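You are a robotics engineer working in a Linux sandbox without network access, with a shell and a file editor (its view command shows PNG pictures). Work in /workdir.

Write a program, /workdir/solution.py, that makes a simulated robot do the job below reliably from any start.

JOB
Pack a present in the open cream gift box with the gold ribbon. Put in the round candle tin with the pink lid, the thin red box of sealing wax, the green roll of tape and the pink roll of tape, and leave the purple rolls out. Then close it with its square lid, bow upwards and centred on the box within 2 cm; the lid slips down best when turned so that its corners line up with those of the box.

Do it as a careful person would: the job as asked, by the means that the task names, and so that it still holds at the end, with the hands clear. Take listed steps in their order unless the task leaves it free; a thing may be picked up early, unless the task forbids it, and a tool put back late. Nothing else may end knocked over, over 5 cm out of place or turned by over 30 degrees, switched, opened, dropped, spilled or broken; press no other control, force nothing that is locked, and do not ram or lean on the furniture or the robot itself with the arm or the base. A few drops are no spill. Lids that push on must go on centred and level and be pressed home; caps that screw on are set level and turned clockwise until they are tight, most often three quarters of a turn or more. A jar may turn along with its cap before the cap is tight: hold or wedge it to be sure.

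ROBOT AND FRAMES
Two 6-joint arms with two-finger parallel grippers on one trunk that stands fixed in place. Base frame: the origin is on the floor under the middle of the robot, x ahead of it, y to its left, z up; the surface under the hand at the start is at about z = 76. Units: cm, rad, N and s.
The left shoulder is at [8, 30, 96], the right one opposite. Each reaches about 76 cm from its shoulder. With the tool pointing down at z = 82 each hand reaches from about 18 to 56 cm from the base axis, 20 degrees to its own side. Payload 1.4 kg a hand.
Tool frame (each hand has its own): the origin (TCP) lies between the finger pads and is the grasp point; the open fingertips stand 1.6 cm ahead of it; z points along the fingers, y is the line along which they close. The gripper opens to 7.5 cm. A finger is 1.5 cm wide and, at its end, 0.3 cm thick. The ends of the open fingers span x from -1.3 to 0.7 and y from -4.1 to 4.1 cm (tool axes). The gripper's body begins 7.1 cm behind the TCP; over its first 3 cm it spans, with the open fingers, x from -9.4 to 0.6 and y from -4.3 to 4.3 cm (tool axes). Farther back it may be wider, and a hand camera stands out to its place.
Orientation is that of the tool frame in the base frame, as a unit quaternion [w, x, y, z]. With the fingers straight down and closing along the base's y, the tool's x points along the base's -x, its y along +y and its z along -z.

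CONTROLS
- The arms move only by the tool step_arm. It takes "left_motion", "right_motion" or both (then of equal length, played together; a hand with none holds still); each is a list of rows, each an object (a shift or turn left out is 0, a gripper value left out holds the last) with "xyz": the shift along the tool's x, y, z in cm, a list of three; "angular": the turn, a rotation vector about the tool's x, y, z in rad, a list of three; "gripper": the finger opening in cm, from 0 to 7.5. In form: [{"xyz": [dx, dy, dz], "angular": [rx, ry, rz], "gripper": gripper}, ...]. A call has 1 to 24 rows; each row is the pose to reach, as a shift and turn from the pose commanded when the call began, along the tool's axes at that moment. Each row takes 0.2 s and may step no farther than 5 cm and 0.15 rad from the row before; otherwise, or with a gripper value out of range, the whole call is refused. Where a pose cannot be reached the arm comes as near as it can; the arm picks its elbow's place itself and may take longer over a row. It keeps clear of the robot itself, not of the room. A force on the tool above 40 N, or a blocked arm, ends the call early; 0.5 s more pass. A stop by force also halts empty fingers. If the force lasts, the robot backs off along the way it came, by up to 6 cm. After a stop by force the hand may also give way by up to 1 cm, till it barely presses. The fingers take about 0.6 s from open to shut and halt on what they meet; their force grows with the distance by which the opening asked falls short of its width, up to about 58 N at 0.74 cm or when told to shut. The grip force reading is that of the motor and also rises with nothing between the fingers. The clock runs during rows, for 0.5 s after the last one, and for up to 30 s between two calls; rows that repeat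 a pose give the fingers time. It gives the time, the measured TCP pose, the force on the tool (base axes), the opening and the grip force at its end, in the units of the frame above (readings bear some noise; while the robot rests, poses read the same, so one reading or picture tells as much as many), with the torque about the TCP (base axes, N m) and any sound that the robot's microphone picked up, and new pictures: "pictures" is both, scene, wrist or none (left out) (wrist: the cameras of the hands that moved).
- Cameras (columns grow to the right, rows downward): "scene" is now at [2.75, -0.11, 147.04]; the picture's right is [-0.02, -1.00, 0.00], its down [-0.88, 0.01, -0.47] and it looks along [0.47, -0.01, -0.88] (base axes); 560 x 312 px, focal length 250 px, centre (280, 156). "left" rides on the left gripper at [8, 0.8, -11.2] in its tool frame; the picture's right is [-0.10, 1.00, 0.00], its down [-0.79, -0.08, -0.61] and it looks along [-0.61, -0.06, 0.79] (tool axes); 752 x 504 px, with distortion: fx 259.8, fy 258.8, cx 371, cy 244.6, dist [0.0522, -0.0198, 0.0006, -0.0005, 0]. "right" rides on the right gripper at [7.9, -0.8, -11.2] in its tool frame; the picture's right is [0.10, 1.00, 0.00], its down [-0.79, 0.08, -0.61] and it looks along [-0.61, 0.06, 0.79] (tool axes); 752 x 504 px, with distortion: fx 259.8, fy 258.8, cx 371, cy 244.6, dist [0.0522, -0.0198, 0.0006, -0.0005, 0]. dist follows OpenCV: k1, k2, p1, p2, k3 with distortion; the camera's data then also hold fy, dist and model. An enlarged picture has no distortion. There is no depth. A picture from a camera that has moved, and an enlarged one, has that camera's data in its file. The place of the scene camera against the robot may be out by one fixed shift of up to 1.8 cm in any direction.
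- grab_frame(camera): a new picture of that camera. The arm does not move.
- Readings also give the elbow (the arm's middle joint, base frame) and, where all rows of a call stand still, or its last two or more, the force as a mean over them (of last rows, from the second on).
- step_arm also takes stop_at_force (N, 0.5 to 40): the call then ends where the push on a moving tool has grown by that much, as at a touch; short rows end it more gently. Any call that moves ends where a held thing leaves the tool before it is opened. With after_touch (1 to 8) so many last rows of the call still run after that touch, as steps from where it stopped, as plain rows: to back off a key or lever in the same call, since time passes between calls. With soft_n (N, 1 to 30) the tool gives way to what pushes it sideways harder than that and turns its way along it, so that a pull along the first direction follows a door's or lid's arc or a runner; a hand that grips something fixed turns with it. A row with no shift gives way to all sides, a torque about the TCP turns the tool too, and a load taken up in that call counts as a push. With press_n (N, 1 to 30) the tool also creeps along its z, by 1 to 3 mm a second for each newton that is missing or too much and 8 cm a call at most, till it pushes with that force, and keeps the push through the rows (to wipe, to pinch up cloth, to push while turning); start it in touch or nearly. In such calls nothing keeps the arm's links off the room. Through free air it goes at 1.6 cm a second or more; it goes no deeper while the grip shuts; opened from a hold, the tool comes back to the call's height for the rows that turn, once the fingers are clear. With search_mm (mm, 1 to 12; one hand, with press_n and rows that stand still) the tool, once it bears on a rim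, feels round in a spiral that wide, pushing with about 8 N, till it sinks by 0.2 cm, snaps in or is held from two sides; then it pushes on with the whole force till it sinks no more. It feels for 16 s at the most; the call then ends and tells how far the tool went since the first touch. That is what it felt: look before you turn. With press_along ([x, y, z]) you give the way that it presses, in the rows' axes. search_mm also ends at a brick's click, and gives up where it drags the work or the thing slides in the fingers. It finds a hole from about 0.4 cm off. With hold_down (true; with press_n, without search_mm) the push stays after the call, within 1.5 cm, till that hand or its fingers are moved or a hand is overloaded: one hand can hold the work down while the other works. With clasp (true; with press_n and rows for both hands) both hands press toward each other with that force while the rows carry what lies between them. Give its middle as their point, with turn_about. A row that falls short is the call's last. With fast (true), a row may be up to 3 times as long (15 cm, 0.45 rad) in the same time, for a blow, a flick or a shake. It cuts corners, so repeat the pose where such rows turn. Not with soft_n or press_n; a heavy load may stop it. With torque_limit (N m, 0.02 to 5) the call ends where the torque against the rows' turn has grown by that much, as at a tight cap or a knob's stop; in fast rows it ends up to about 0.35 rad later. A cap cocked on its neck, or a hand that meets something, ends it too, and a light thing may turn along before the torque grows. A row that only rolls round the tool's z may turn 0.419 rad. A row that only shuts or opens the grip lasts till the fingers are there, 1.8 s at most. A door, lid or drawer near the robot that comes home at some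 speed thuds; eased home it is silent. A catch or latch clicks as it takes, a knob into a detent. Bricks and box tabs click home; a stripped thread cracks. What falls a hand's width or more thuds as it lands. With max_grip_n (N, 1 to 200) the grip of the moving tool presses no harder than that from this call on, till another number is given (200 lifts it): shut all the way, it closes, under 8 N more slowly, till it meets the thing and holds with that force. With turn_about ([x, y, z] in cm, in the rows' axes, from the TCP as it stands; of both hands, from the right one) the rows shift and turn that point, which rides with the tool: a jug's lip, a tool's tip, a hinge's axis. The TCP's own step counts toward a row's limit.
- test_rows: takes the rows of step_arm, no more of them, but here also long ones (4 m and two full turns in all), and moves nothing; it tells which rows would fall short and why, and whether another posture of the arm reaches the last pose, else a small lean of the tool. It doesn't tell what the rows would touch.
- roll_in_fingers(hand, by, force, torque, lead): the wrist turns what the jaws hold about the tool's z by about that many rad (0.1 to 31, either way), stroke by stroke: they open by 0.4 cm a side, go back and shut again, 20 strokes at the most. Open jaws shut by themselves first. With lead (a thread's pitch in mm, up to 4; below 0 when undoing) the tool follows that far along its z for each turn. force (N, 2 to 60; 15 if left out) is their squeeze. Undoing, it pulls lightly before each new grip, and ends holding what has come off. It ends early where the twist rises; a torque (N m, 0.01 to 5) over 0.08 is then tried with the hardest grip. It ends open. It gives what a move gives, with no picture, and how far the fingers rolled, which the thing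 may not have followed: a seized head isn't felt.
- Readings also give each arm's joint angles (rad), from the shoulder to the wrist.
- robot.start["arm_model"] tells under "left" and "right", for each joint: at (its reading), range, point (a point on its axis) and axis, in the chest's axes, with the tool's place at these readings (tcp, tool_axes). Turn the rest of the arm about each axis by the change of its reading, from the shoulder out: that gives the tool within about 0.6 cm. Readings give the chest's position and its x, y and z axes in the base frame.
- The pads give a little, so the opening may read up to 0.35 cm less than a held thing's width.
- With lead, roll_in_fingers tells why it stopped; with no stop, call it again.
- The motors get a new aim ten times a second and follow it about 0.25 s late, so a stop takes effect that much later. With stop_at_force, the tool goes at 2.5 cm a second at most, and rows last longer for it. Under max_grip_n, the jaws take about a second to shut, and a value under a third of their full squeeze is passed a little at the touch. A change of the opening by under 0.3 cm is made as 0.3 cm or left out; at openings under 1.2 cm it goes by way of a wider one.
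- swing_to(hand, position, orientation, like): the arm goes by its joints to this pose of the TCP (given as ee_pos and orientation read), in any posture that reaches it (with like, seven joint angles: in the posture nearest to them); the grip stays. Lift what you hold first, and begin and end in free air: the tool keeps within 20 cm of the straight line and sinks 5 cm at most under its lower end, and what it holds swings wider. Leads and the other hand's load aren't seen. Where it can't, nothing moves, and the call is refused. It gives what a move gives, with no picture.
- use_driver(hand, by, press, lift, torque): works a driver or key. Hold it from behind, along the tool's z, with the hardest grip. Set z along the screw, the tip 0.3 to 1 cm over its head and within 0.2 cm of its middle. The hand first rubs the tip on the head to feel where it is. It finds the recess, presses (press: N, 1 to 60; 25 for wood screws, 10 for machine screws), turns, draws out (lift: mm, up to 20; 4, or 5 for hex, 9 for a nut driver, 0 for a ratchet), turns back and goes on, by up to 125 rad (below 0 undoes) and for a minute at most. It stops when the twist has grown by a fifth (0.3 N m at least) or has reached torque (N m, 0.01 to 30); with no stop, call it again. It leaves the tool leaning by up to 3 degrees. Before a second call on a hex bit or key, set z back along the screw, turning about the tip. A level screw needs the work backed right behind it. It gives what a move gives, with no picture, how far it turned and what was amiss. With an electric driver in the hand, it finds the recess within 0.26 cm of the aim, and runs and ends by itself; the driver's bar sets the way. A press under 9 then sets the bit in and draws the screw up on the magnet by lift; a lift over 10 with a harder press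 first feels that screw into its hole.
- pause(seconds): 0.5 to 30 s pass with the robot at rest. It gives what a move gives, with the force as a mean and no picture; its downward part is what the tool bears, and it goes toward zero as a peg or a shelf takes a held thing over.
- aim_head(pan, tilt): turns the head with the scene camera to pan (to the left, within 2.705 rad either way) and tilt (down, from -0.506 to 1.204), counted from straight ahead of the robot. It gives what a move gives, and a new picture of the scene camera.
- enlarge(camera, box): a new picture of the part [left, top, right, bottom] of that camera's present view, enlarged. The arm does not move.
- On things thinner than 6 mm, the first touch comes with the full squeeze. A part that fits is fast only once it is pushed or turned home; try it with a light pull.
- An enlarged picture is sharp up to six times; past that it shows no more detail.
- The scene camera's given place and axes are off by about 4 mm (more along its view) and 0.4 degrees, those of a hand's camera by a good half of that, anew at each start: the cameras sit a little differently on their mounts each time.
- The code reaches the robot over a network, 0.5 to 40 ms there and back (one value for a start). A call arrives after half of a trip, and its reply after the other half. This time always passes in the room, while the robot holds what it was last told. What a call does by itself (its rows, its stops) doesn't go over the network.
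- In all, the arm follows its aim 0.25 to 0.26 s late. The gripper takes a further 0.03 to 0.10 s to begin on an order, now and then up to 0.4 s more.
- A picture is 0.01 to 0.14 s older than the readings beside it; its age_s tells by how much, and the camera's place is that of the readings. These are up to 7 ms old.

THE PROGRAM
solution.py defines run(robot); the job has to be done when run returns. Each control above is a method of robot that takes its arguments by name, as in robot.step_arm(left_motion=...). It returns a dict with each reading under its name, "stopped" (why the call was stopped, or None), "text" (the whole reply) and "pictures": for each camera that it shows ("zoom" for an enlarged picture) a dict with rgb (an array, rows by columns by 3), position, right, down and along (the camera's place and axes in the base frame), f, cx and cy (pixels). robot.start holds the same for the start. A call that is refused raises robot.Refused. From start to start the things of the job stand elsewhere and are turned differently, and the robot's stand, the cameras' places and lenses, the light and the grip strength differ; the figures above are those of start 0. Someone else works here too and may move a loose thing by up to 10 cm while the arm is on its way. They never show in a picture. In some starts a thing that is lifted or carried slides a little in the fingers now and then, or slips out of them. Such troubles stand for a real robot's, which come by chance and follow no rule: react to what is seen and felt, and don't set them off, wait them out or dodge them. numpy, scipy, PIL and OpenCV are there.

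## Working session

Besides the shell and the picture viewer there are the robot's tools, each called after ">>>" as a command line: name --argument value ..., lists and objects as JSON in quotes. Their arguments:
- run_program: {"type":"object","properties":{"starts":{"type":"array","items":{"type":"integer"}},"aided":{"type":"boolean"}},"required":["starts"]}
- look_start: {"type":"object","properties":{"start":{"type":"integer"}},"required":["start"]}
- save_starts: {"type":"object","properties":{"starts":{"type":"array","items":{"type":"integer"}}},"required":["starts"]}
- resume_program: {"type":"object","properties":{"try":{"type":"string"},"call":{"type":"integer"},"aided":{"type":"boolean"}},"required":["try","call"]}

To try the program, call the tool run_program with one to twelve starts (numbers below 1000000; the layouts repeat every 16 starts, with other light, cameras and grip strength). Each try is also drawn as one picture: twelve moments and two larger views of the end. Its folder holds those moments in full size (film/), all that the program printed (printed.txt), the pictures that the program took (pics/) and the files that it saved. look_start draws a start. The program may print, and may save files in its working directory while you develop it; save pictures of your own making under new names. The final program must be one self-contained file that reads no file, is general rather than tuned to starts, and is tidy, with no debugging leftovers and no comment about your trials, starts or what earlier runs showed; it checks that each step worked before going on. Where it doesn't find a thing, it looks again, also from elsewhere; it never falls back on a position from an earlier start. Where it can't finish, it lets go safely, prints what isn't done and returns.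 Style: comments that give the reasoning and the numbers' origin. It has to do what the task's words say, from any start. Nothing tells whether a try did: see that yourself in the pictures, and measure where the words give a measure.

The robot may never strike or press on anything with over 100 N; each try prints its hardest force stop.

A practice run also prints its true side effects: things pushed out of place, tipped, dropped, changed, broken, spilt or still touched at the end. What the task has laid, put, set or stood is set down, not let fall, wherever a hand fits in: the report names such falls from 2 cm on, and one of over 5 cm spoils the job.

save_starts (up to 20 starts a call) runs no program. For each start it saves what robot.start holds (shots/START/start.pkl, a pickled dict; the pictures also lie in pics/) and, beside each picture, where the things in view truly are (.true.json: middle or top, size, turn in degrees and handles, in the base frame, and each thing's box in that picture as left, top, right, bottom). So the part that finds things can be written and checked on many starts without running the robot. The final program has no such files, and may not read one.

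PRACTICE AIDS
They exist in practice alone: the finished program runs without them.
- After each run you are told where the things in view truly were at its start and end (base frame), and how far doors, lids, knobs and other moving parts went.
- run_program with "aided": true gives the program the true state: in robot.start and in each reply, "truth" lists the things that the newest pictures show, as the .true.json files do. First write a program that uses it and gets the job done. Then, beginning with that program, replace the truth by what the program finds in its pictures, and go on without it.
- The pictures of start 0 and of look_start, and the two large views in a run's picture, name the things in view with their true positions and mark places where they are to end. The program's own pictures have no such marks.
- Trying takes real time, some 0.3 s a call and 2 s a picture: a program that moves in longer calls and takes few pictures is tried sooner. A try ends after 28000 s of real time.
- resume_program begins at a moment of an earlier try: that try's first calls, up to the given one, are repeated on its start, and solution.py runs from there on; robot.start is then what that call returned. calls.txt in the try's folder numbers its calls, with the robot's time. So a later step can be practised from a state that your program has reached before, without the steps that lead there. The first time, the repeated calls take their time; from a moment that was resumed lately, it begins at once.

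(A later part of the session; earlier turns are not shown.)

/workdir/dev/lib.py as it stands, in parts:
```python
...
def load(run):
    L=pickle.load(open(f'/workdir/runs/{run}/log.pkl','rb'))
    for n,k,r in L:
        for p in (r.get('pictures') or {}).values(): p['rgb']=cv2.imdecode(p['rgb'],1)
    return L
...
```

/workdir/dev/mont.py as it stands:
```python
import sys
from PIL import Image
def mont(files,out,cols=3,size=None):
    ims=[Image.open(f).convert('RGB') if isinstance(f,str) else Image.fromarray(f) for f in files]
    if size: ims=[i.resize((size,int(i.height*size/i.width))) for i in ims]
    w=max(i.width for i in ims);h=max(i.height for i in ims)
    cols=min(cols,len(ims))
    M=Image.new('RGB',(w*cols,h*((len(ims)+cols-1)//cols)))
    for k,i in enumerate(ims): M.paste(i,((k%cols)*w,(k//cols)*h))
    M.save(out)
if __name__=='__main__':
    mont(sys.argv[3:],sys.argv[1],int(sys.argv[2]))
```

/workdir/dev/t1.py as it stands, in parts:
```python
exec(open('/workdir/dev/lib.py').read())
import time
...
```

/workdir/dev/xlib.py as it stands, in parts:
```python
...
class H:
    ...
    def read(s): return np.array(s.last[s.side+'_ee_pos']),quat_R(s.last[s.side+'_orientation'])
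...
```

```bash
cd /workdir && ls -t runs | head && cat runs/008_start12/notes.txt && wc -l src/*.py dev/*.py
```

```text
008_start12
005_start17
005_start0
006_start0
004_start0
003_start0
002_start1
[5] cal [-0.34 -0.73 -0.15] [ 0.01  3.68 -2.93] [0.99 1.   0.83 0.85 0.79 0.  ] [0.62 1.   1.   1.   0.65 0.  ]
[7] cal [-0.14 -0.32 -0.09] [ 0.15 -0.25 -0.24] [0.99 1.   0.83 0.77 0.46 0.48] [0.78 0.18 0.58 0.9  0.09 1.  ]
[9] cal [ 0.18  0.14 -0.11] [-0.44  0.14  0.06] [1.   1.   0.9  0.96 0.68 1.  ] [0.76 0.84 1.   1.   0.99 1.  ]
[11] cal [-0.02 -0.03 -0.16] [-0.25  0.42  0.44] [0.98 0.68 0.85 0.85 1.   0.43] [0.88 1.   1.   1.   0.07 0.15]
[13] cal [-0.05  0.07 -0.08] [ 0.02 -0.62  0.06] [0.99 1.   0.77 0.81 0.94 0.91] [0.88 1.   1.   1.   0.24 0.48]
[13] seat [ 0.14  0.28 -0.07]
[20] probe 0 0 77.5 moved [0. 1.] -178. 0 model gap 0.23 tipz 77.78
[28] probe 0 0 82 moved [-0.1  0.9] -178. 0 model gap 0.09 tipz 82.43
[36] probe 0 0 80 moved [0.  0.7] -178. 0 model gap 0.06 tipz 80.44
[44] probe 90 0 82 moved [0.  0.3] -178. 0 model gap -0.1 tipz 82.47
[52] probe 90 0 80 moved [0.  0.3] -178. 0 model gap -0.01 tipz 80.46
[60] probe 45 0 82 moved [0.  0.3] -178. 0 model gap -0.1 tipz 82.52
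[68] probe 45 0 80 moved [0.  0.3] -178. 0 model gap -0.02 tipz 80.45
[76] probe 45 0 77.5 moved [0.  0.9] -178. 0 model gap -0.06 tipz 77.69
[84] probe 0 0 84 moved [0.  0.7] -178. 0 model gap 0.04 tipz 84.41
    4 src/00_head.py
  131 src/10_geometry.py
  106 src/20_things.py
  198 src/30_vision.py
   70 src/40_gripper.py
  102 src/50_hand.py
   32 dev/e1.py
   27 dev/e2.py
   43 dev/e3.py
  138 dev/fit0.py
   19 dev/g1.py
    1 dev/head.py
   36 dev/kin.py
   28 dev/lib.py
   12 dev/mont.py
   20 dev/reach.py
   27 dev/spy.py
   20 dev/t1.py
   10 dev/v1.py
   29 dev/v2.py
   30 dev/v3.py
   37 dev/v4.py
   20 dev/v5.py
   58 dev/v6.py
   25 dev/vis.py
   34 dev/xlib.py
 1257 total
```

```bash
cd /workdir && cat src/00_head.py src/10_geometry.py src/20_things.py
```

```text
"""Pack a present."""
import cv2
import numpy as np
from scipy.spatial.transform import Rotation


# ---------------------------------------------------------------------------
# Geometry. A pose is a 4 x 4 matrix; lengths are in cm, angles in rad.
# ---------------------------------------------------------------------------

X, Y, Z = np.eye(3)
DOWN = np.diag([-1.0, 1.0, -1.0])  # tool axes, fingers down, camera toward the robot


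def turn(vector):
    return Rotation.from_rotvec(vector).as_matrix()


def pose(rotation=np.eye(3), position=(0, 0, 0)):
    T = np.eye(4)
    T[:3, :3], T[:3, 3] = rotation, position
    return T


def inv(T):
    return pose(T[:3, :3].T, -T[:3, :3].T @ T[:3, 3])


def carry(T, points):
    return np.asarray(points, float) @ T[:3, :3].T + T[:3, 3]


def shifted(T, shift):
    return pose(T[:3, :3], T[:3, 3] + shift)


def nudge(step, pivot):
    """The rigid motion that turns by step[3:] about pivot and shifts by step[:3]."""
    R = turn(step[3:])
    return pose(R, pivot - R @ pivot + step[:3])


def difference(A, B):
    """The shift and turn, in base axes, that take pose B to pose A."""
    return np.r_[A[:3, 3] - B[:3, 3], Rotation.from_matrix(A[:3, :3] @ B[:3, :3].T).as_rotvec()]


def between(A, B, share):
    return nudge(share * difference(B, A), A[:3, 3]) @ A


def upright(x, y, z, yaw=0.0):
    return pose(turn(yaw * Z), (x, y, z))


def yaw_of(T):
    return float(np.arctan2(T[1, 0], T[0, 0]))


def lean_of(T):
    return float(np.arccos(np.clip(T[2, 2], -1, 1)))


def wrap(angle, period=2 * np.pi):
    return (angle + period / 2) % period - period / 2


def tool_axes(heading, tilt, roll=0.0):
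    """Fingers leaning by tilt from straight down toward heading, and by roll to their side."""
    return turn(heading * Z) @ turn(roll * X) @ turn(-tilt * Y) @ DOWN


class Chain:
    """One arm's kinematics: a yaw joint, three parallel pitch joints and a two-axis wrist."""

    def __init__(self, start, side):
        model = start["arm_model"][side]
        chest = pose(np.transpose(start["chest axes"]), start["chest position"])
        real = np.linalg.norm(model["axis"], axis=1) > 0.5  # one listed joint is a dummy
        self.zero = np.array(model["at"])[real]
        self.limits = np.array(model["range"])[real]
        self.points = carry(chest, np.array(model["point"])[real])
        axes = np.array(model["axis"])[real] @ chest[:3, :3].T
        self.axes = axes / np.linalg.norm(axes, axis=1)[:, None]
        tool = Rotation.from_matrix(np.transpose(model["tool_axes"])).as_matrix()
        self.tool = chest @ pose(tool, model["tcp"])
        # Take as reference the posture whose last axis lies in the arm's plane:
        # from there the wrist's three turns are plain Euler angles.
        pitch, yaw, roll = self.axes[3:]
        angle = -np.arctan((roll @ pitch) / (np.cross(yaw, roll) @ pitch))
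        square = nudge(np.r_[0, 0, 0, angle * yaw], self.points[4])
        self.zero[4] += angle
        self.tool = square @ self.tool
        self.points[5], self.axes[5] = carry(square, self.points[5]), square[:3, :3] @ roll
        self.wrist = self.points[5] + self.axes[5] * ((self.points[4] - self.points[5]) @ self.axes[5])
        self.base = self.points[0]

    def forward(self, q):
        T = np.eye(4)
        for angle, axis, point in zip(q - self.zero, self.axes, self.points):
            T = T @ nudge(np.r_[0, 0, 0, angle * axis], point)
        return T @ self.tool

    def inverse(self, T):
        """Joint angles (elbow up) for one pose or a stack, and the reach left over in cm."""
        stack = T.reshape(-1, 4, 4) @ inv(self.tool)
        pitch, yaw, roll = self.axes[3:]
        ahead = np.cross(pitch, Z)

        def planar(points):  # place in the arm's plane, as a complex number
            return (points - self.base) @ ahead + 1j * points[..., 2]

        wrist = stack[:, :3, :3] @ self.wrist + stack[:, :3, 3] - self.base
        azimuth = np.arctan2(wrist @ pitch, wrist @ ahead)
        frame = np.c_[pitch, yaw, np.cross(pitch, yaw)]
        rest = frame.T @ turn(-azimuth[:, None] * Z) @ stack[:, :3, :3] @ frame
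        total = np.arctan2(-rest[:, 1, 2], rest[:, 2, 2])
        side = np.arcsin(np.clip(rest[:, 0, 2], -1, 1))
        spin = np.arctan2(-rest[:, 0, 1], rest[:, 0, 0]) * np.sign(roll @ frame[:, 2])
        shoulder, elbow, hinge = planar(self.points[1:4])
        upper, fore = elbow - shoulder, hinge - elbow
        span = (np.hypot(wrist[:, 0], wrist[:, 1]) + 1j * (wrist[:, 2] + self.base[2])
                - (planar(self.wrist) - hinge) * np.exp(-1j * total) - shoulder)
        a, b, c = abs(upper), abs(fore), np.abs(span)
        bend = np.arccos(np.clip((c * c - a * a - b * b) / (2 * a * b), -1, 1))
        first = np.angle(upper * (a + b * np.exp(-1j * bend)) / span)
        second = bend - np.angle(upper / fore)
        q = self.zero + np.c_[azimuth * self.axes[0, 2], first, second,
                              total - first - second, side, spin]
        spare = a + b - c
        return (q, spare) if T.ndim == 3 else (q[0], spare[0])

    def margin(self, q):
        """How far the joint nearest to one of its ends is from it."""
        return np.minimum(q - self.limits[:, 0], self.limits[:, 1] - q).min(axis=-1)


# ---------------------------------------------------------------------------
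# The things. Each has its origin in the middle of its underside. Sizes were
# measured in calibrated pictures and are good to about half a millimetre.
# ---------------------------------------------------------------------------

DESK = 76.0
BOX_HALF, BOX_HEIGHT, BOX_WALL, BOX_FLOOR = 6.54, 9.7, 0.17, 0.2
LID_HALF, LID_HEIGHT, LID_ROUNDING, RIBBON_HALF, KNOT_TOP = 6.96, 3.08, 0.35, 0.87, 5.2
TIN_RADIUS, TIN_HEIGHT = 3.35, 1.8
TAPE_RADIUS, TAPE_BORE, TAPE_HEIGHT = 2.2, 1.36, 1.52
WAX_THICK, WAX_LONG, WAX_WIDE = 1.44, 10.84, 4.62
SIDES = np.array([X, Y, -X, -Y])


def edge(start, end, bright, spacing=0.5, trim=0.3):
    """Samples of a straight edge: rows of point, tangent and the way to its brighter side."""
    length = np.linalg.norm(end - start)
    tangent = (end - start) / length
    at = np.linspace(trim, length - trim, max(2, int(length / spacing)))[:, None]
    return np.c_[start + at * tangent, np.tile(np.r_[tangent, bright], (len(at), 1))]


def circle(radius, height, outward, count):
    angle = np.arange(count) * 2 * np.pi / count
    spoke = np.c_[np.cos(angle), np.sin(angle), 0 * angle]
    return np.c_[radius * spoke + height * Z, np.cross(Z, spoke), outward * spoke]


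def box_outline(eye):
    """The box's silhouette, and the near rims, which are brighter than the shaded inside."""
    h, top, edges = BOX_HALF, BOX_HEIGHT * Z, []
    for n, t in zip(SIDES, np.roll(SIDES, -1, 0)):
        faces_eye = eye @ n > h
        if faces_eye:
            inner = (h - BOX_WALL) * n + top
            edges += [edge(inner - h * t, inner + h * t, n), edge(h * (n - t), h * (n + t), Z)]
        else:
            edges.append(edge(h * (n - t) + top, h * (n + t) + top, -n))
        if faces_eye != (eye @ t > h):
            edges.append(edge(h * (n + t), h * (n + t) + top, -t if faces_eye else -n))
    return np.vstack(edges)


def lid_outline(eye):
    """The lid's silhouette and the ribbon, which runs along its y; the bow's loops lie along x."""
    h, r, edges = LID_HALF, LID_ROUNDING, []
    for n, t in zip(SIDES, np.roll(SIDES, -1, 0)):
        if eye @ n > h:
            middle, inward = h * n, Z
        else:  # the line of sight grazes the rounded upper edge
            core = (h - r) * n + (LID_HEIGHT - r) * Z
            inward = (eye - core) @ n * Z - (eye - core) @ Z * n
            inward /= np.linalg.norm(inward)
            middle = core - r * inward
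        edges.append(edge(middle - h * t, middle + h * t, inward, trim=0.7))
    for n in (X, -X):
        for t in (Y, -Y):
            foot = RIBBON_HALF * n + LID_HEIGHT * Z
            edges.append(edge(foot + 2.5 * t, foot + (h - r) * t, n))
    return np.vstack(edges)


def tin_outline(eye):
    """The bright metal ring round the label, just inside the lid's rolled edge."""
    return circle(TIN_RADIUS - 0.1, TIN_HEIGHT - 0.08, -1, 48)


def tape_outline(eye):
    return np.vstack([circle(TAPE_RADIUS, TAPE_HEIGHT, -1, 32), circle(TAPE_BORE, TAPE_HEIGHT, 1, 20)])


def wax_outline(width, height):
    """The upper face of the wax box, whose length is along x: its gold border from outside."""
    half = np.array([WAX_LONG, width, 0]) / 2
    edges = [edge(half * (n - t) + height * Z, half * (n + t) + height * Z, -n, spacing)
             for n, t, spacing in zip(SIDES, np.roll(SIDES, -1, 0), [0.2, 0.5] * 2)]
    return lambda eye: np.vstack(edges)


class Shape:
    """half: half the length and width; period: the turn after which it looks the same (0: round)."""

    def __init__(self, outline, half, height, period):
        self.outline, self.half, self.height, self.period = outline, np.array(half), height, period

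    def distance(self, points):
        """Signed distance from the solid to points given in its own frame."""
        up = np.abs(points[..., 2] - self.height / 2) - self.height / 2
        if self.period:
            a, b = np.abs(points[..., 0]) - self.half[0], np.abs(points[..., 1]) - self.half[1]
            out = np.where((a > 0) & (b > 0), np.hypot(a, b), np.maximum(a, b))
        else:
            out = np.hypot(points[..., 0], points[..., 1]) - self.half[0]
        if self is BOX:  # hollow: only the walls count
            out = np.abs(out + BOX_WALL / 2) - BOX_WALL / 2
        return np.where((out > 0) & (up > 0), np.hypot(out, up), np.maximum(out, up))


BOX = Shape(box_outline, [BOX_HALF] * 2, BOX_HEIGHT, np.pi / 2)
LID = Shape(lid_outline, [LID_HALF] * 2, LID_HEIGHT, np.pi)
TIN = Shape(tin_outline, [TIN_RADIUS] * 2, TIN_HEIGHT, 0)
TAPE = Shape(tape_outline, [TAPE_RADIUS] * 2, TAPE_HEIGHT, 0)
WAX = Shape(wax_outline(WAX_THICK, WAX_WIDE), [WAX_LONG / 2, WAX_THICK / 2], WAX_WIDE, np.pi)
WAX_FLAT = Shape(wax_outline(WAX_WIDE, WAX_THICK), [WAX_LONG / 2, WAX_WIDE / 2], WAX_THICK, np.pi)
```

```bash
cd /workdir && cat src/30_vision.py src/40_gripper.py
```

```text
# ---------------------------------------------------------------------------
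# Seeing: search a picture for a shape's outline, then fit the outline closely.
# ---------------------------------------------------------------------------

class View:
    """A picture with its camera. `pose` is the best guess of where that camera is."""

    def __init__(self, picture):
        self.rgb = picture["rgb"]
        axes = np.c_[picture["right"], picture["down"], picture["along"]]
        self.given = pose(Rotation.from_matrix(axes).as_matrix(), picture["position"])
        self.pose = self.given
        self.focal = np.array([picture["f"], picture.get("fy", picture["f"])])
        self.centre = np.array([picture["cx"], picture["cy"]]) - 0.5  # in array indices
        self.lens = picture.get("dist")
        self.tone = cv2.GaussianBlur(self.rgb.astype(np.float32).mean(2) / 255, (0, 0), 0.7)
        self.clear = np.ones(self.tone.shape, np.uint8)  # 0 where the robot hides the view

    def project(self, points, camera=None):
        local = carry(inv(self.pose if camera is None else camera), points)
        depth = np.maximum(local[..., 2], 0.3)
        x, y = local[..., 0] / depth, local[..., 1] / depth
        if self.lens is not None:
            k1, k2, p1, p2, k3 = self.lens
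            r2 = np.minimum(x * x + y * y, 3.2)  # the polynomial folds back outside the picture
            k = 1 + k1 * r2 + k2 * r2 ** 2 + k3 * r2 ** 3
            x, y = (x * k + 2 * p1 * x * y + p2 * (r2 + 2 * x * x),
                    y * k + p1 * (r2 + 2 * y * y) + 2 * p2 * x * y)
        pixels = np.stack([x, y], -1) * self.focal + self.centre
        pixels[local[..., 2] < 0.3] = -1e4
        return np.clip(pixels, -1e4, 1e4)

    @staticmethod
    def sample(image, pixels, border=cv2.BORDER_REPLICATE):
        grid = pixels.astype(np.float32)
        values = cv2.remap(image, grid if grid.ndim == 3 else grid[None], None,
                           cv2.INTER_LINEAR, borderMode=border)
        return values if grid.ndim == 3 else values[0]

    def shows(self, pixels):
        return self.sample(self.clear, pixels, cv2.BORDER_CONSTANT) > 0

    def hide(self, points):
        """Mask the convex solid with these corners, and 3 pixels round it."""
        points = np.vstack([points, (points[:, None] + points[None]).reshape(-1, 3) / 2])
        pixels = self.project(points)
        pixels = pixels[np.abs(pixels).max(1) < 9e3]
        if len(pixels) > 2:
            hull = cv2.convexHull(np.round(pixels).astype(np.int32))
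            cv2.fillConvexPoly(self.clear, hull, 0)
            cv2.polylines(self.clear, [hull], True, 0, 7)

    def colour(self, points, camera=None):
        """The median colour at those of the points that are in view, or None."""
        pixels = self.project(points, camera)
        pixels = pixels[self.shows(pixels)]
        return np.median(self.sample(self.rgb, pixels), 0) if len(pixels) > 2 else None


def outline_of(shape, T, eye):
    rows = shape.outline(carry(inv(T), eye))
    return carry(T, rows[:, :3]), rows[:, 3:6] @ T[:3, :3].T, rows[:, 6:] @ T[:3, :3].T


def across(project, points, tangents, brighter):
    """Where edge samples fall under a projection, and the unit normals to their brighter side."""
    at = project(points)
    along = project(points + 0.05 * tangents) - at
    normals = np.c_[-along[:, 1], along[:, 0]]
    normals /= np.linalg.norm(normals, axis=1)[:, None] + 1e-9
    flip = ((project(points + 0.05 * brighter) - at) * normals).sum(1) < 0
    return at, np.where(flip[:, None], -normals, normals)


def search(view, shape, low, high, floor, count=5):
    """The likeliest upright poses of a shape that stands at height `floor` between two corners.

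    The picture is warped onto the plane of the shape's top, where its outline keeps its size.
    Lower edges still shift with the viewing angle, so the outline is made anew for each tile.
    """
    cell = 0.3 if shape.half.min() > 5 else 0.15
    tile, ways, height, eye = round(4.5 / cell) * 2, 16, floor + shape.height, view.pose[:3, 3]
    if eye[2] < height + 1:
        return []
    border = int((np.hypot(*shape.half) + 10) / cell) if shape is BOX or shape is LID else int(6 / cell)
    tiles = np.ceil((np.asarray(high) - low) / cell / tile).astype(int)
    origin = (np.asarray(low) + high) / 2 - (tiles * tile / 2 + border) * cell
    gx, gy = np.meshgrid(*(origin[k] + cell * np.arange(tiles[k] * tile + 2 * border) for k in (0, 1)))
    pixels = view.project(np.dstack([gx, gy, np.full_like(gx, height)]))
    visible = cv2.erode(view.shows(pixels).astype(np.uint8), None).astype(np.float32)
    tone = cv2.GaussianBlur(np.log(view.sample(view.tone, pixels) + 0.1), (0, 0), 0.6)
    dx, dy = (cv2.Sobel(tone, cv2.CV_32F, *order) / 4 for order in ((1, 0), (0, 1)))
    response = []
    for angle in np.arange(ways) * 2 * np.pi / ways:
        c, s = np.float32(np.cos(angle)), np.float32(np.sin(angle))
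        step = np.maximum(dx * c + dy * s - np.abs(dx * s - dy * c), 0)
        response.append(cv2.blur(cv2.dilate(np.tanh(step / 0.2) * visible, None), (3, 3)))
    windows = np.lib.stride_tricks.sliding_window_view(np.array(response + [visible]), (tile, tile), (1, 2))

    def on_plane(points):
        drop = np.maximum(eye[2] - points[:, 2:], 0.5)
        return (eye[:2] + (points[:, :2] - eye[:2]) * (eye[2] - height) / drop - origin) / cell

    # Between two tried turns the shape's far end moves by about three cells.
    turns = max(1, round(shape.period * shape.half.max() / cell / 3))
    found = []
    for i, j in np.ndindex(*tiles):
        corner = border + tile * np.array([i, j])
        middle = origin + (corner + tile // 2) * cell
        if not windows[-1, corner[1], corner[0]].any():
            continue
        for yaw in np.arange(turns) * shape.period / turns:
            at, normals = across(on_plane, *outline_of(shape, upright(*middle, floor, yaw), eye))
            at = np.round(at).astype(int) - tile // 2
            u, v = np.clip(at, 0, np.array(windows.shape[2:0:-1]) - 1).T
            way = np.round(np.arctan2(normals[:, 1], normals[:, 0]) / (2 * np.pi) * ways).astype(int) % ways
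            score = windows[way, v, u].sum(0) / np.maximum(windows[-1, v, u].sum(0), 0.6 * len(u))
            row, column = np.unravel_index(score.argmax(), score.shape)
            found.append((score[row, column], *(origin + (corner + (column, row)) * cell), yaw))
    best = []
    for score, x, y, yaw in sorted(found, reverse=True):
        if score < 0.25 or len(best) == count:
            break
        if all(np.hypot(x - T[0, 3], y - T[1, 3]) > 2
               or shape.period and abs(wrap(yaw - yaw_of(T), shape.period)) > 0.3 for T in best):
            best.append(upright(x, y, floor, yaw))
    return best


class Fit:
    """Moves a camera and some things until the things' outlines lie on edges in the picture.

    `things` lists (shape, pose, spread); a spread is how far (3 shifts, 3 turns) the pose may
    be off. The camera's doubt is a covariance of such a step about `pivot`. `reach` is how
    far from the outline edges are looked for at first, in pixels.
    """

    def __init__(self, view, things, doubt=None, pivot=None, reach=8):
        self.view, self.things = view, things
        self.pivot = view.pose[:3, 3] if pivot is None else pivot
        self.prior = np.diag(1 / np.concatenate([np.full(6, 1e-5)] + [t[2] for t in things]) ** 2)
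        if doubt is not None:
            self.prior[:6, :6] = np.linalg.inv(doubt)
        self.step = np.zeros(len(self.prior))
        self.update()
        for pixels in [reach * 0.6 ** k for k in range(8) if reach * 0.6 ** k > 3.5] + [3, 3]:
            self.improve(pixels)

    def update(self):
        self.camera = nudge(self.step[:6], self.pivot) @ self.view.pose
        self.poses = [nudge(step, T[:3, 3]) @ T
                      for (_, T, _), step in zip(self.things, self.step[6:].reshape(-1, 6))]

    def improve(self, reach):
        view = self.view
        outlines = [outline_of(t[0], T, self.camera[:3, 3]) for t, T in zip(self.things, self.poses)]
        owner = np.concatenate([np.full(len(o[0]), k) for k, o in enumerate(outlines)])
        points, tangents, brighter = map(np.vstack, zip(*outlines))
        at, normals = across(lambda p: view.project(p, self.camera), points, tangents, brighter)
        shown = view.shows(at)
        # Candidate edges: peaks of the step in brightness along each normal, to a fraction of a pixel.
        offsets = np.arange(-reach, reach + 0.01, 0.5)
        line = at[:, None] + offsets[:, None] * normals[:, None]
        ahead, behind = (view.sample(view.tone, line + s * normals[:, None]) for s in (1, -1))
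        rise = (ahead - behind) * view.shows(line) * shown[:, None]
        before, here, after = rise[:, :-2], rise[:, 1:-1], rise[:, 2:]
        contrast = here / ((ahead + behind)[:, 1:-1] / 2 + 0.1)
        strength = np.tanh(contrast / 0.3) * ((here > before) & (here >= after) & (contrast > 0.04))
        peak = offsets[1:-1] + 0.25 * np.clip(
            (before - after) / np.minimum(before - 2 * here + after, -1e-6), -1, 1)
        # How each sample moves along its normal with each unknown.
        slope = np.stack([((view.project(points + 0.02 * axis, self.camera) - at) * normals).sum(1) / 0.02
                          for axis in np.eye(3)], 1) * shown[:, None]
        J = np.zeros((len(at), len(self.step)))
        J[:, :6] = -np.c_[slope, np.cross(points - self.pivot - self.step[:3], slope)]
        for k, T in enumerate(self.poses):
            own = owner == k
            J[own, 6 + 6 * k:12 + 6 * k] = np.c_[slope[own], np.cross(points[own] - T[:3, 3], slope[own])]
        # Reweighted least squares, the tolerance shrinking so that stray edges drop out.
        change, rows = np.zeros(len(self.step)), np.arange(len(at))
        for width in np.maximum(np.repeat([0.6, 0.45, 0.33, 0.25, 0.2], 2) * reach, 1.0):
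            miss = peak - (J @ change)[:, None]
            liking = strength * np.exp(-0.5 * (miss / width) ** 2)
            pick = liking.argmax(1)
            weight = liking[rows, pick] / (2 * width) ** 2  # neighbours err alike: count each as a quarter
            information = J.T @ (J * weight[:, None]) + self.prior
            change = np.linalg.solve(information, J.T @ (weight * peak[rows, pick]) - self.prior @ self.step)
        self.step = self.step + change
        self.update()
        self.covariance = np.linalg.inv(information)
        held = (np.abs(miss[rows, pick]) < 1.5) & (strength[rows, pick] > 0.2)
        self.pixels, self.held = at[shown], held[shown]
        # For each thing: the share of its outline in view, and the share of that which lies on edges.
        self.shown = np.array([shown[owner == k].mean() for k in range(len(self.things))])
        self.support = np.array([held[owner == k].mean() for k in range(len(self.things))])
        self.support /= np.maximum(self.shown, 1e-6)


# ---------------------------------------------------------------------------
# The gripper's shape in tool axes, measured in side views of it.
# ---------------------------------------------------------------------------

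OPEN = 7.5
# A finger is a wedge both ways: at each z, how far back (-x) it reaches and how thick it is.
FINGER_Z = np.array([1.6, 1.0, 0.0, -1.0, -2.0, -3.0, -4.0, -4.8, -5.4, -7.0])
FINGER_BACK = np.array([-0.5, -1.1, -1.95, -2.8, -3.7, -4.6, -5.8, -7.2, -9.4, -9.4])
FINGER_THICK = np.array([0.25, 0.3, 0.5, 0.7, 1.05, 1.47, 1.9, 2.25, 2.4, 2.4])
FINGER_FRONT = 0.65
# Blocks as (lowest corner, highest corner): the rail, the motor and the wrist behind it.
BODY = [((-9.4, -4.3, -9.0), (0.65, 4.3, -6.3)), ((-7.3, -2.9, -20.0), (-1.5, 2.9, -9.0))]


def corners(low, high):
    return np.array(np.meshgrid(*zip(low, high)), float).reshape(3, -1).T


def finger_section(z, opening, side):
    back, thick = (np.interp(-z, -FINGER_Z, table) for table in (FINGER_BACK, FINGER_THICK))
    return np.array([(x, side * (opening / 2 + y), z) for x in (FINGER_FRONT, back) for y in (0, thick)])


def hide_gripper(view, tool, opening):
    for side in (1, -1):
        for z0, z1 in zip(FINGER_Z[:-1], FINGER_Z[1:]):
            view.hide(carry(tool, np.vstack([finger_section(z, opening, side) for z in (z0, z1)])))
    for low, high in BODY:
        view.hide(carry(tool, corners(low, high)))


def finger_silhouette():
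    """Points and tangents along the open fingers as the hand's camera sees them.

    The visible back edge is the chamfer's, a little ahead of FINGER_BACK.
    """
    levels = [1.6, 1, 0, -1, -2, -3, -4]
    back = [(x, 3.75, z) for x, z in zip([-0.41, -0.96, -1.83, -2.46, -3.09, -3.72], levels)]
    outer = [(0.6, 3.75 + y, z) for y, z in zip([0.17, 0.29, 0.5, 0.67, 1.05, 1.47, 1.89], levels)]
    rows = [edge(np.array(a), np.array(b), Z, 0.2, 0.1)
            for line in (back, outer) for a, b in zip(line, line[1:])]
    rows = np.vstack(rows + [edge(np.array([0.6, 3.8, 1.4]), np.array([0.6, 3.95, 1.4]), Z, 0.03, 0)])
    rows = np.vstack([rows, rows * np.tile([1, -1, 1], 3)])
    return rows[:, :3], rows[:, 3:6]


def camera_seat(views, mount):
    """How far the camera sits from its nominal mount, from the open fingers in several pictures.

    The fingers stand still in the picture while the background changes, so their edges add up.
    """
    points, tangents = finger_silhouette()
    offsets = np.arange(-16, 16.01, 0.25)
    colours = [cv2.GaussianBlur(view.rgb.astype(np.float32), (0, 0), 0.8) for view in views]
    seat = np.zeros(3)
    for span in (0.7, 0.14):
        def project(p):
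            return views[0].project(p, shifted(mount, seat))
        at, normals = across(project, points, tangents, tangents)
        line = at[:, None] + offsets[:, None] * normals[:, None]
        contrast = sum(np.log1p(np.linalg.norm(View.sample(image, line + normals[:, None])
                                               - View.sample(image, line - normals[:, None]), axis=2) / 8)
                       for image in colours)
        slope = np.stack([((project(points + 0.02 * a) - at) * normals).sum(1) / 0.02 for a in np.eye(3)])
        trials = np.stack(np.meshgrid(*[np.linspace(-span, span, 17)] * 3), -1).reshape(-1, 3)
        index = np.clip(np.round((16 - trials @ slope) * 4).astype(int), 0, len(offsets) - 1)
        seat = seat + trials[contrast[np.arange(len(at)), index].mean(1).argmax()]
    return seat
```

```bash
cd /workdir && cat src/50_hand.py dev/e3.py dev/spy.py dev/lib.py dev/build.sh
```

```text
# ---------------------------------------------------------------------------
# One arm: its readings, its calibration and its moves.
# ---------------------------------------------------------------------------

WORK_MIDDLE = np.array([45.0, 0.0, DESK])
# What may lie between the readings and the truth: an offset in each joint (the wrist's are the
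# large ones), a shift and turn of the tool, and a shift and turn of the whole arm against the
# desk as the scene camera places it. Once these are fitted, LOOK_NOISE is what remains.
CALIBRATION_SPREAD = np.array([0.015, 0.015, 0.015, 0.04, 0.04, 0.05,
                               0.7, 0.7, 0.7, 0.006, 0.006, 0.006,
                               1.2, 1.2, 0.6, 0.007, 0.007, 0.007])
LOOK_NOISE = np.array([0.1, 0.1, 0.08, 0.003, 0.003, 0.003])


class Hand:
    def __init__(self, robot, side):
        self.robot, self.side = robot, side
        self.chain = Chain(robot.start, side)
        self.reply = robot.start
        self.aim = self.reading()  # the pose last commanded, in terms of the readings
        self.mount = inv(self.reading()) @ View(robot.start["pictures"][side]).given
        self.seat = np.zeros(3)
        self.errors = np.zeros(len(CALIBRATION_SPREAD))
        self.doubt = np.diag(CALIBRATION_SPREAD ** 2)

    def reading(self):
        w, x, y, z = self.reply[self.side + "_orientation"]
        return pose(Rotation.from_quat([x, y, z, w]).as_matrix(), self.reply[self.side + "_ee_pos"])

    def opening(self):
        return self.reply[self.side + "_opening"]

    def joints(self):
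        return self.chain.inverse(self.reading())[0]

    def corrected(self, q, errors):
        """The tool frame to which the camera's nominal mount refers."""
        return (nudge(errors[12:], WORK_MIDDLE) @ self.chain.forward(q + errors[:6])
                @ nudge(errors[6:12], np.zeros(3)))

    def pose(self, q=None):
        """Where the fingers truly are."""
        return self.corrected(self.joints() if q is None else q, self.errors) @ pose(position=-self.seat)

    def joints_for(self, T):
        """The readings at which the fingers truly stand at T (one pose or a stack)."""
        bare = (inv(nudge(self.errors[12:], WORK_MIDDLE)) @ T @ pose(position=self.seat)
                @ inv(nudge(self.errors[6:12], np.zeros(3))))
        return self.chain.inverse(bare)[0] - self.errors[:6]

    def locate(self, view):
        """Give a picture of this hand's camera its best pose, and mask the gripper in it."""
        view.joints = self.chain.inverse(view.given @ inv(self.mount))[0]
        view.tool = self.pose(view.joints)
        frame = self.corrected(view.joints, self.errors)
        view.pose = frame @ self.mount
        view.pivot = frame[:3, 3]
        view.slopes = np.transpose([difference(self.corrected(view.joints, self.errors + 1e-4 * e), frame)
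                                    for e in np.eye(len(self.errors))]) / 1e-4
        view.doubt = view.slopes @ self.doubt @ view.slopes.T + np.diag(LOOK_NOISE ** 2)
        return view

    def look(self):
        view = self.locate(View(self.robot.grab_frame(camera=self.side)["pictures"][self.side]))
        hide_gripper(view, view.tool, self.opening())
        return view

    def learn(self, fit):
        """Kalman update of the calibration from where a fit found the camera."""
        view = fit.view
        gain = self.doubt @ view.slopes.T @ np.linalg.inv(view.doubt)
        self.errors = self.errors + gain @ fit.step[:6]
        self.doubt = self.doubt - gain @ (view.doubt - fit.covariance[:6, :6]) @ gain.T

    def send(self, aims, opening=None, **options):
        """Play commanded poses as rows, 24 to a call. Returns why the arm stopped, if it did."""
        for first in range(0, len(aims), 24):
            rows = []
            for T in aims[first:first + 24]:
                step = inv(self.aim) @ T
                rows.append({"xyz": step[:3, 3].tolist(),
                             "angular": Rotation.from_matrix(step[:3, :3]).as_rotvec().tolist()})
                if opening is not None:
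                    rows[-1]["gripper"] = float(np.clip(opening, 0, OPEN))
            self.reply = self.robot.step_arm(**{self.side + "_motion": rows}, **options)
            self.aim = T
            if self.reply["stopped"]:
                return self.reply["stopped"]
        return None

    def swing(self, T):
        x, y, z, w = Rotation.from_matrix(T[:3, :3]).as_quat().tolist()
        self.reply = self.robot.swing_to(hand=self.side, position=T[:3, 3].tolist(), orientation=[w, x, y, z])
        self.aim = T

    def go(self, T, opening=None, pace=3.0, **options):
        end = self.chain.forward(self.joints_for(T))
        d = difference(end, self.aim)
        n = int(max(1, np.ceil(np.linalg.norm(d[:3]) / pace), np.ceil(np.linalg.norm(d[3:]) / 0.12)))
        return self.send([between(self.aim, end, k / n) for k in range(1, n + 1)], opening, **options)
SH={'gift box':BOX,'box lid':LID,'washi tape roll':TAPE,'rose tin lid':TIN,'sealing wax box':WAX}
def true_things(tr):
    return [(SH[t['name']],upright(*t['centre'][:2],76,np.radians(t['yaw']+90))) for t in tr if t['name'] in SH]
def run(robot):
    rng=np.random.default_rng(0); rad=np.radians
    L,R=Hand(robot,'left'),Hand(robot,'right')
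    things=true_things(robot.start['truth'])
    L.swing(pose(tool_axes(.26,.2),[30,42,96])); R.swing(pose(tool_axes(-.26,.2),[30,-42,96]))
    robot.aim_head(pan=-.1,tilt=1.)
    box=[T for s,T in things if s is BOX][0]
    views=[]
    for p,hd,tl,ro in (([30,-12,95],30,10,0),([38,-14,94],80,10,0),([28,2,95],-20,5,0),([32,-8,92],30,30,0),([40,-10,92],20,0,10)):
        R.go(pose(tool_axes(rad(hd),rad(tl),rad(ro)),p)); v=R.look(); views.append(v)
        c=search(v,BOX,box[:2,3]-4,box[:2,3]+4,76,1)[0]
        d=np.r_[c[:3,3]-box[:3,3],0,0,wrap(yaw_of(c)-yaw_of(box),np.pi/2)]
        v0=v.pose; S=np.array([.04,.04,1e-4,1e-4,1e-4,.008])
        F=Fit(v,[(BOX,nudge(d,box[:3,3])@box,np.array([2,2,1e-4,1e-4,1e-4,.2]))],v.doubt,v.pivot,reach=16)
        v.pose=box@inv(F.poses[0])@F.camera
        F=Fit(v,[(s,T,S) for s,T in things],np.diag([1,1,1,.01,.01,.01]),v.pivot,reach=8)
        step=difference(F.camera@inv(R.mount),v0@inv(R.mount)); F.step[:6]=step; R.learn(F)
        note('cal',step[:3],np.degrees(step[3:]),F.support,F.shown)
    R.seat=camera_seat(views,R.mount); note('seat',R.seat,errors=R.errors,seat=R.seat)
    for hd,tl,tipz,g in ((0,0,77.5,7.5),(0,0,82,7.5),(0,0,80,7.5),(90,0,82,7.5),(90,0,80,7.5),(45,0,82,7.5),(45,0,80,7.5),(45,0,77.5,7.5),(0,0,84,7.5)):
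        r=robot.grab_frame(camera='scene'); box=[T for s,T in true_things(r['truth']) if s is BOX][0]
        A=tool_axes(yaw_of(box)-np.round(yaw_of(box)/(np.pi/2))*np.pi/2+rad(hd),rad(tl))
        n=turn(wrap(yaw_of(box),np.pi/2)*Z)@Y
        P=np.vstack([finger_section(z,g,s) for z in np.arange(1.6,-7.01,-.1) for s in (1,-1)])@A.T
        z=tipz-P[:,2].min(); P=P[P[:,2]+z<85.7]; ext=(P@n).max(); lead=P[(P@n)>ext-.05].mean(0)
        touch=box[:3,3]-n*BOX_HALF-lead; touch[2]=z
        R.go(pose(R.pose()[:3,:3],[*R.pose()[:2,3],92])); R.go(pose(A,[*(touch-3*n)[:2],92]),g); R.go(pose(A,touch-3*n))
        R.go(pose(A,touch+1.0*n),pace=.3)
        R.look(); T=R.pose(); r=robot.grab_frame(camera='scene'); tb=[t for t in r['truth'] if t['name']=='gift box'][0]
        b=[T for s,T in true_things(r['truth']) if s is BOX][0]; n2=turn(wrap(yaw_of(b),np.pi/2)*Z)@Y
        P=carry(T,np.vstack([finger_section(z,g,s) for z in np.arange(1.6,-7.01,-.1) for s in (1,-1)])); P=P[P[:,2]<85.7]
        note('probe',hd,tl,tipz,'moved',b[:2,3]-box[:2,3],tb['yaw'],tb['tilt'],'model gap',float(-((P-b[:3,3])@n2).max()-BOX_HALF),'tipz',float(P[:,2].min()))
        R.go(pose(A,touch-3*n))
    R.go(pose(R.pose()[:3,:3],[*R.pose()[:2,3],93]))
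    for p,tl in (([32,-18,90],.1),([46,-12,90],.35),([57,-2,92],.65)):
        R.go(pose(tool_axes(.4,tl),p)); q0=R.chain.inverse(R.aim)[0]; q=q0.copy()
        for k in range(70):
            q=q0+np.clip(q-q0+rng.normal(0,1,6)*(.03 if k%10==0 else .008),-.04,.04)*[.6,.6,1,1,1,1]
            R.send([R.chain.forward(q)]); note(cmd=q,got=R.joints())
            if k%10==5: R.send([R.aim]*3); note(cmd=q,got=R.joints())


import pickle as _pickle
class _Spy:
    def __init__(s, robot):
        s._r = robot; s.start = robot.start; s.Refused = robot.Refused; s.log = [('start', {}, s._slim(robot.start))]
    @staticmethod
    def _slim(r):
        r = dict(r)
        if r.get('pictures'):
            r['pictures'] = {k: {**v, 'rgb': cv2.imencode('.jpg', v['rgb'], [cv2.IMWRITE_JPEG_QUALITY, 98, cv2.IMWRITE_JPEG_SAMPLING_FACTOR, cv2.IMWRITE_JPEG_SAMPLING_FACTOR_444])[1]} for k, v in r['pictures'].items()}
        return r
    def __getattr__(s, name):
        def call(**kw):
            r = getattr(s._r, name)(**kw); s.log.append((name, kw, s._slim(r))); return r
        return call
_SPY = []
def note(*a, **data):
    if a: _SPY[1].write('[%d] ' % (len([e for e in _SPY[0].log if e[0] != 'note']) - 1) + ' '.join(np.array2string(np.asarray(x), precision=2, suppress_small=True, max_line_width=200) if isinstance(x, (np.ndarray, float, list)) else str(x) for x in a) + '\n'); _SPY[1].flush()
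    if data: _SPY[0].log.append(('note', data, {}))
_run = run
def run(robot):
    _SPY[:] = [_Spy(robot), open('notes.txt', 'w')]
    try:
        _run(_SPY[0])
    finally:
        _pickle.dump(_SPY[0].log, open('log.pkl', 'wb'))
import glob,pickle,sys,json
import numpy as np
np.set_printoptions(precision=2,suppress=True,linewidth=170)
sys.path.insert(0,'/workdir/dev')
from mont import mont
for f in sorted(glob.glob('/workdir/src/*.py')): exec(compile(open(f).read(),f,'exec'))
def show(F):
    im=F.view.rgb.copy(); im[F.view.clear==0]//=2
    for u,h in zip(F.pixels,F.held):
        cv2.circle(im,tuple(np.round(u*16).astype(int).tolist()),20,(0,255,0) if h else (255,0,255),-1,cv2.LINE_AA,4)
    return im
def start_of(s): return pickle.load(open(f'/workdir/shots/{s}/start.pkl','rb'))
def truth_of(s):
    th={}
    for c in ('scene','left','right'):
        for t in json.load(open(f'/workdir/shots/{s}/pics/000_{c}.true.json'))['things']: th[(t['name'],tuple(t.get('centre',[0])))]=t
    return list(th.values())
SH={'gift box':BOX,'box lid':LID,'washi tape roll':TAPE,'rose tin lid':TIN,'sealing wax box':WAX}
def true_things(tr):
    return [(SH[t['name']],upright(*t['centre'][:2],76,np.radians(t['yaw']+90))) for t in tr if t['name'] in SH]
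def note(*a,**k): pass
def load(run):
    L=pickle.load(open(f'/workdir/runs/{run}/log.pkl','rb'))
    for n,k,r in L:
        for p in (r.get('pictures') or {}).values(): p['rgb']=cv2.imdecode(p['rgb'],1)
    return L
class Fake:
    def __init__(s,start): s.start=start
#!/bin/bash
# build.sh [experiment files]: dev build with logging
cd /workdir; cat src/*.py "$@" dev/spy.py > solution.py; python3 -m py_compile solution.py
```

```bash
cd /workdir && cat > dev/f1.py <<'E'
exec(open('/workdir/dev/lib.py').read())
import matplotlib; matplotlib.use('Agg'); import matplotlib.pyplot as plt
L=load('008_start12')
N=[k for n,k,r in L if n=='note' and 'cmd' in k]
cmd=np.array([k['cmd'] for k in N]); got=np.array([k['got'] for k in N])
n=len(cmd)//3
fig,ax=plt.subplots(6,3,figsize=(18,14))
for p in range(3):
    c=cmd[p*n:(p+1)*n]; g=got[p*n:(p+1)*n]
    for j in range(6):
        ax[j,p].plot(c[:,j]-c[:,j].mean(),'.-'); ax[j,p].plot(g[:,j]-c[:,j].mean(),'.-'); ax[j,p].grid()
plt.tight_layout(); plt.savefig('/tmp/f1.png',dpi=75)
for p in range(3):
    e=got[p*n:(p+1)*n]-cmd[p*n:(p+1)*n]
    print(np.round(cmd[p*n],2)); print('lo',np.round(np.percentile(e,5,0)*1e3,1),'hi',np.round(np.percentile(e,95,0)*1e3,1))
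E
python3 dev/f1.py
```

```text
Traceback (most recent call last):
  File "/workdir/dev/f1.py", line 2, in <module>
    import matplotlib; matplotlib.use('Agg'); import matplotlib.pyplot as plt
    ^^^^^^^^^^^^^^^^^
ModuleNotFoundError: No module named 'matplotlib'
```

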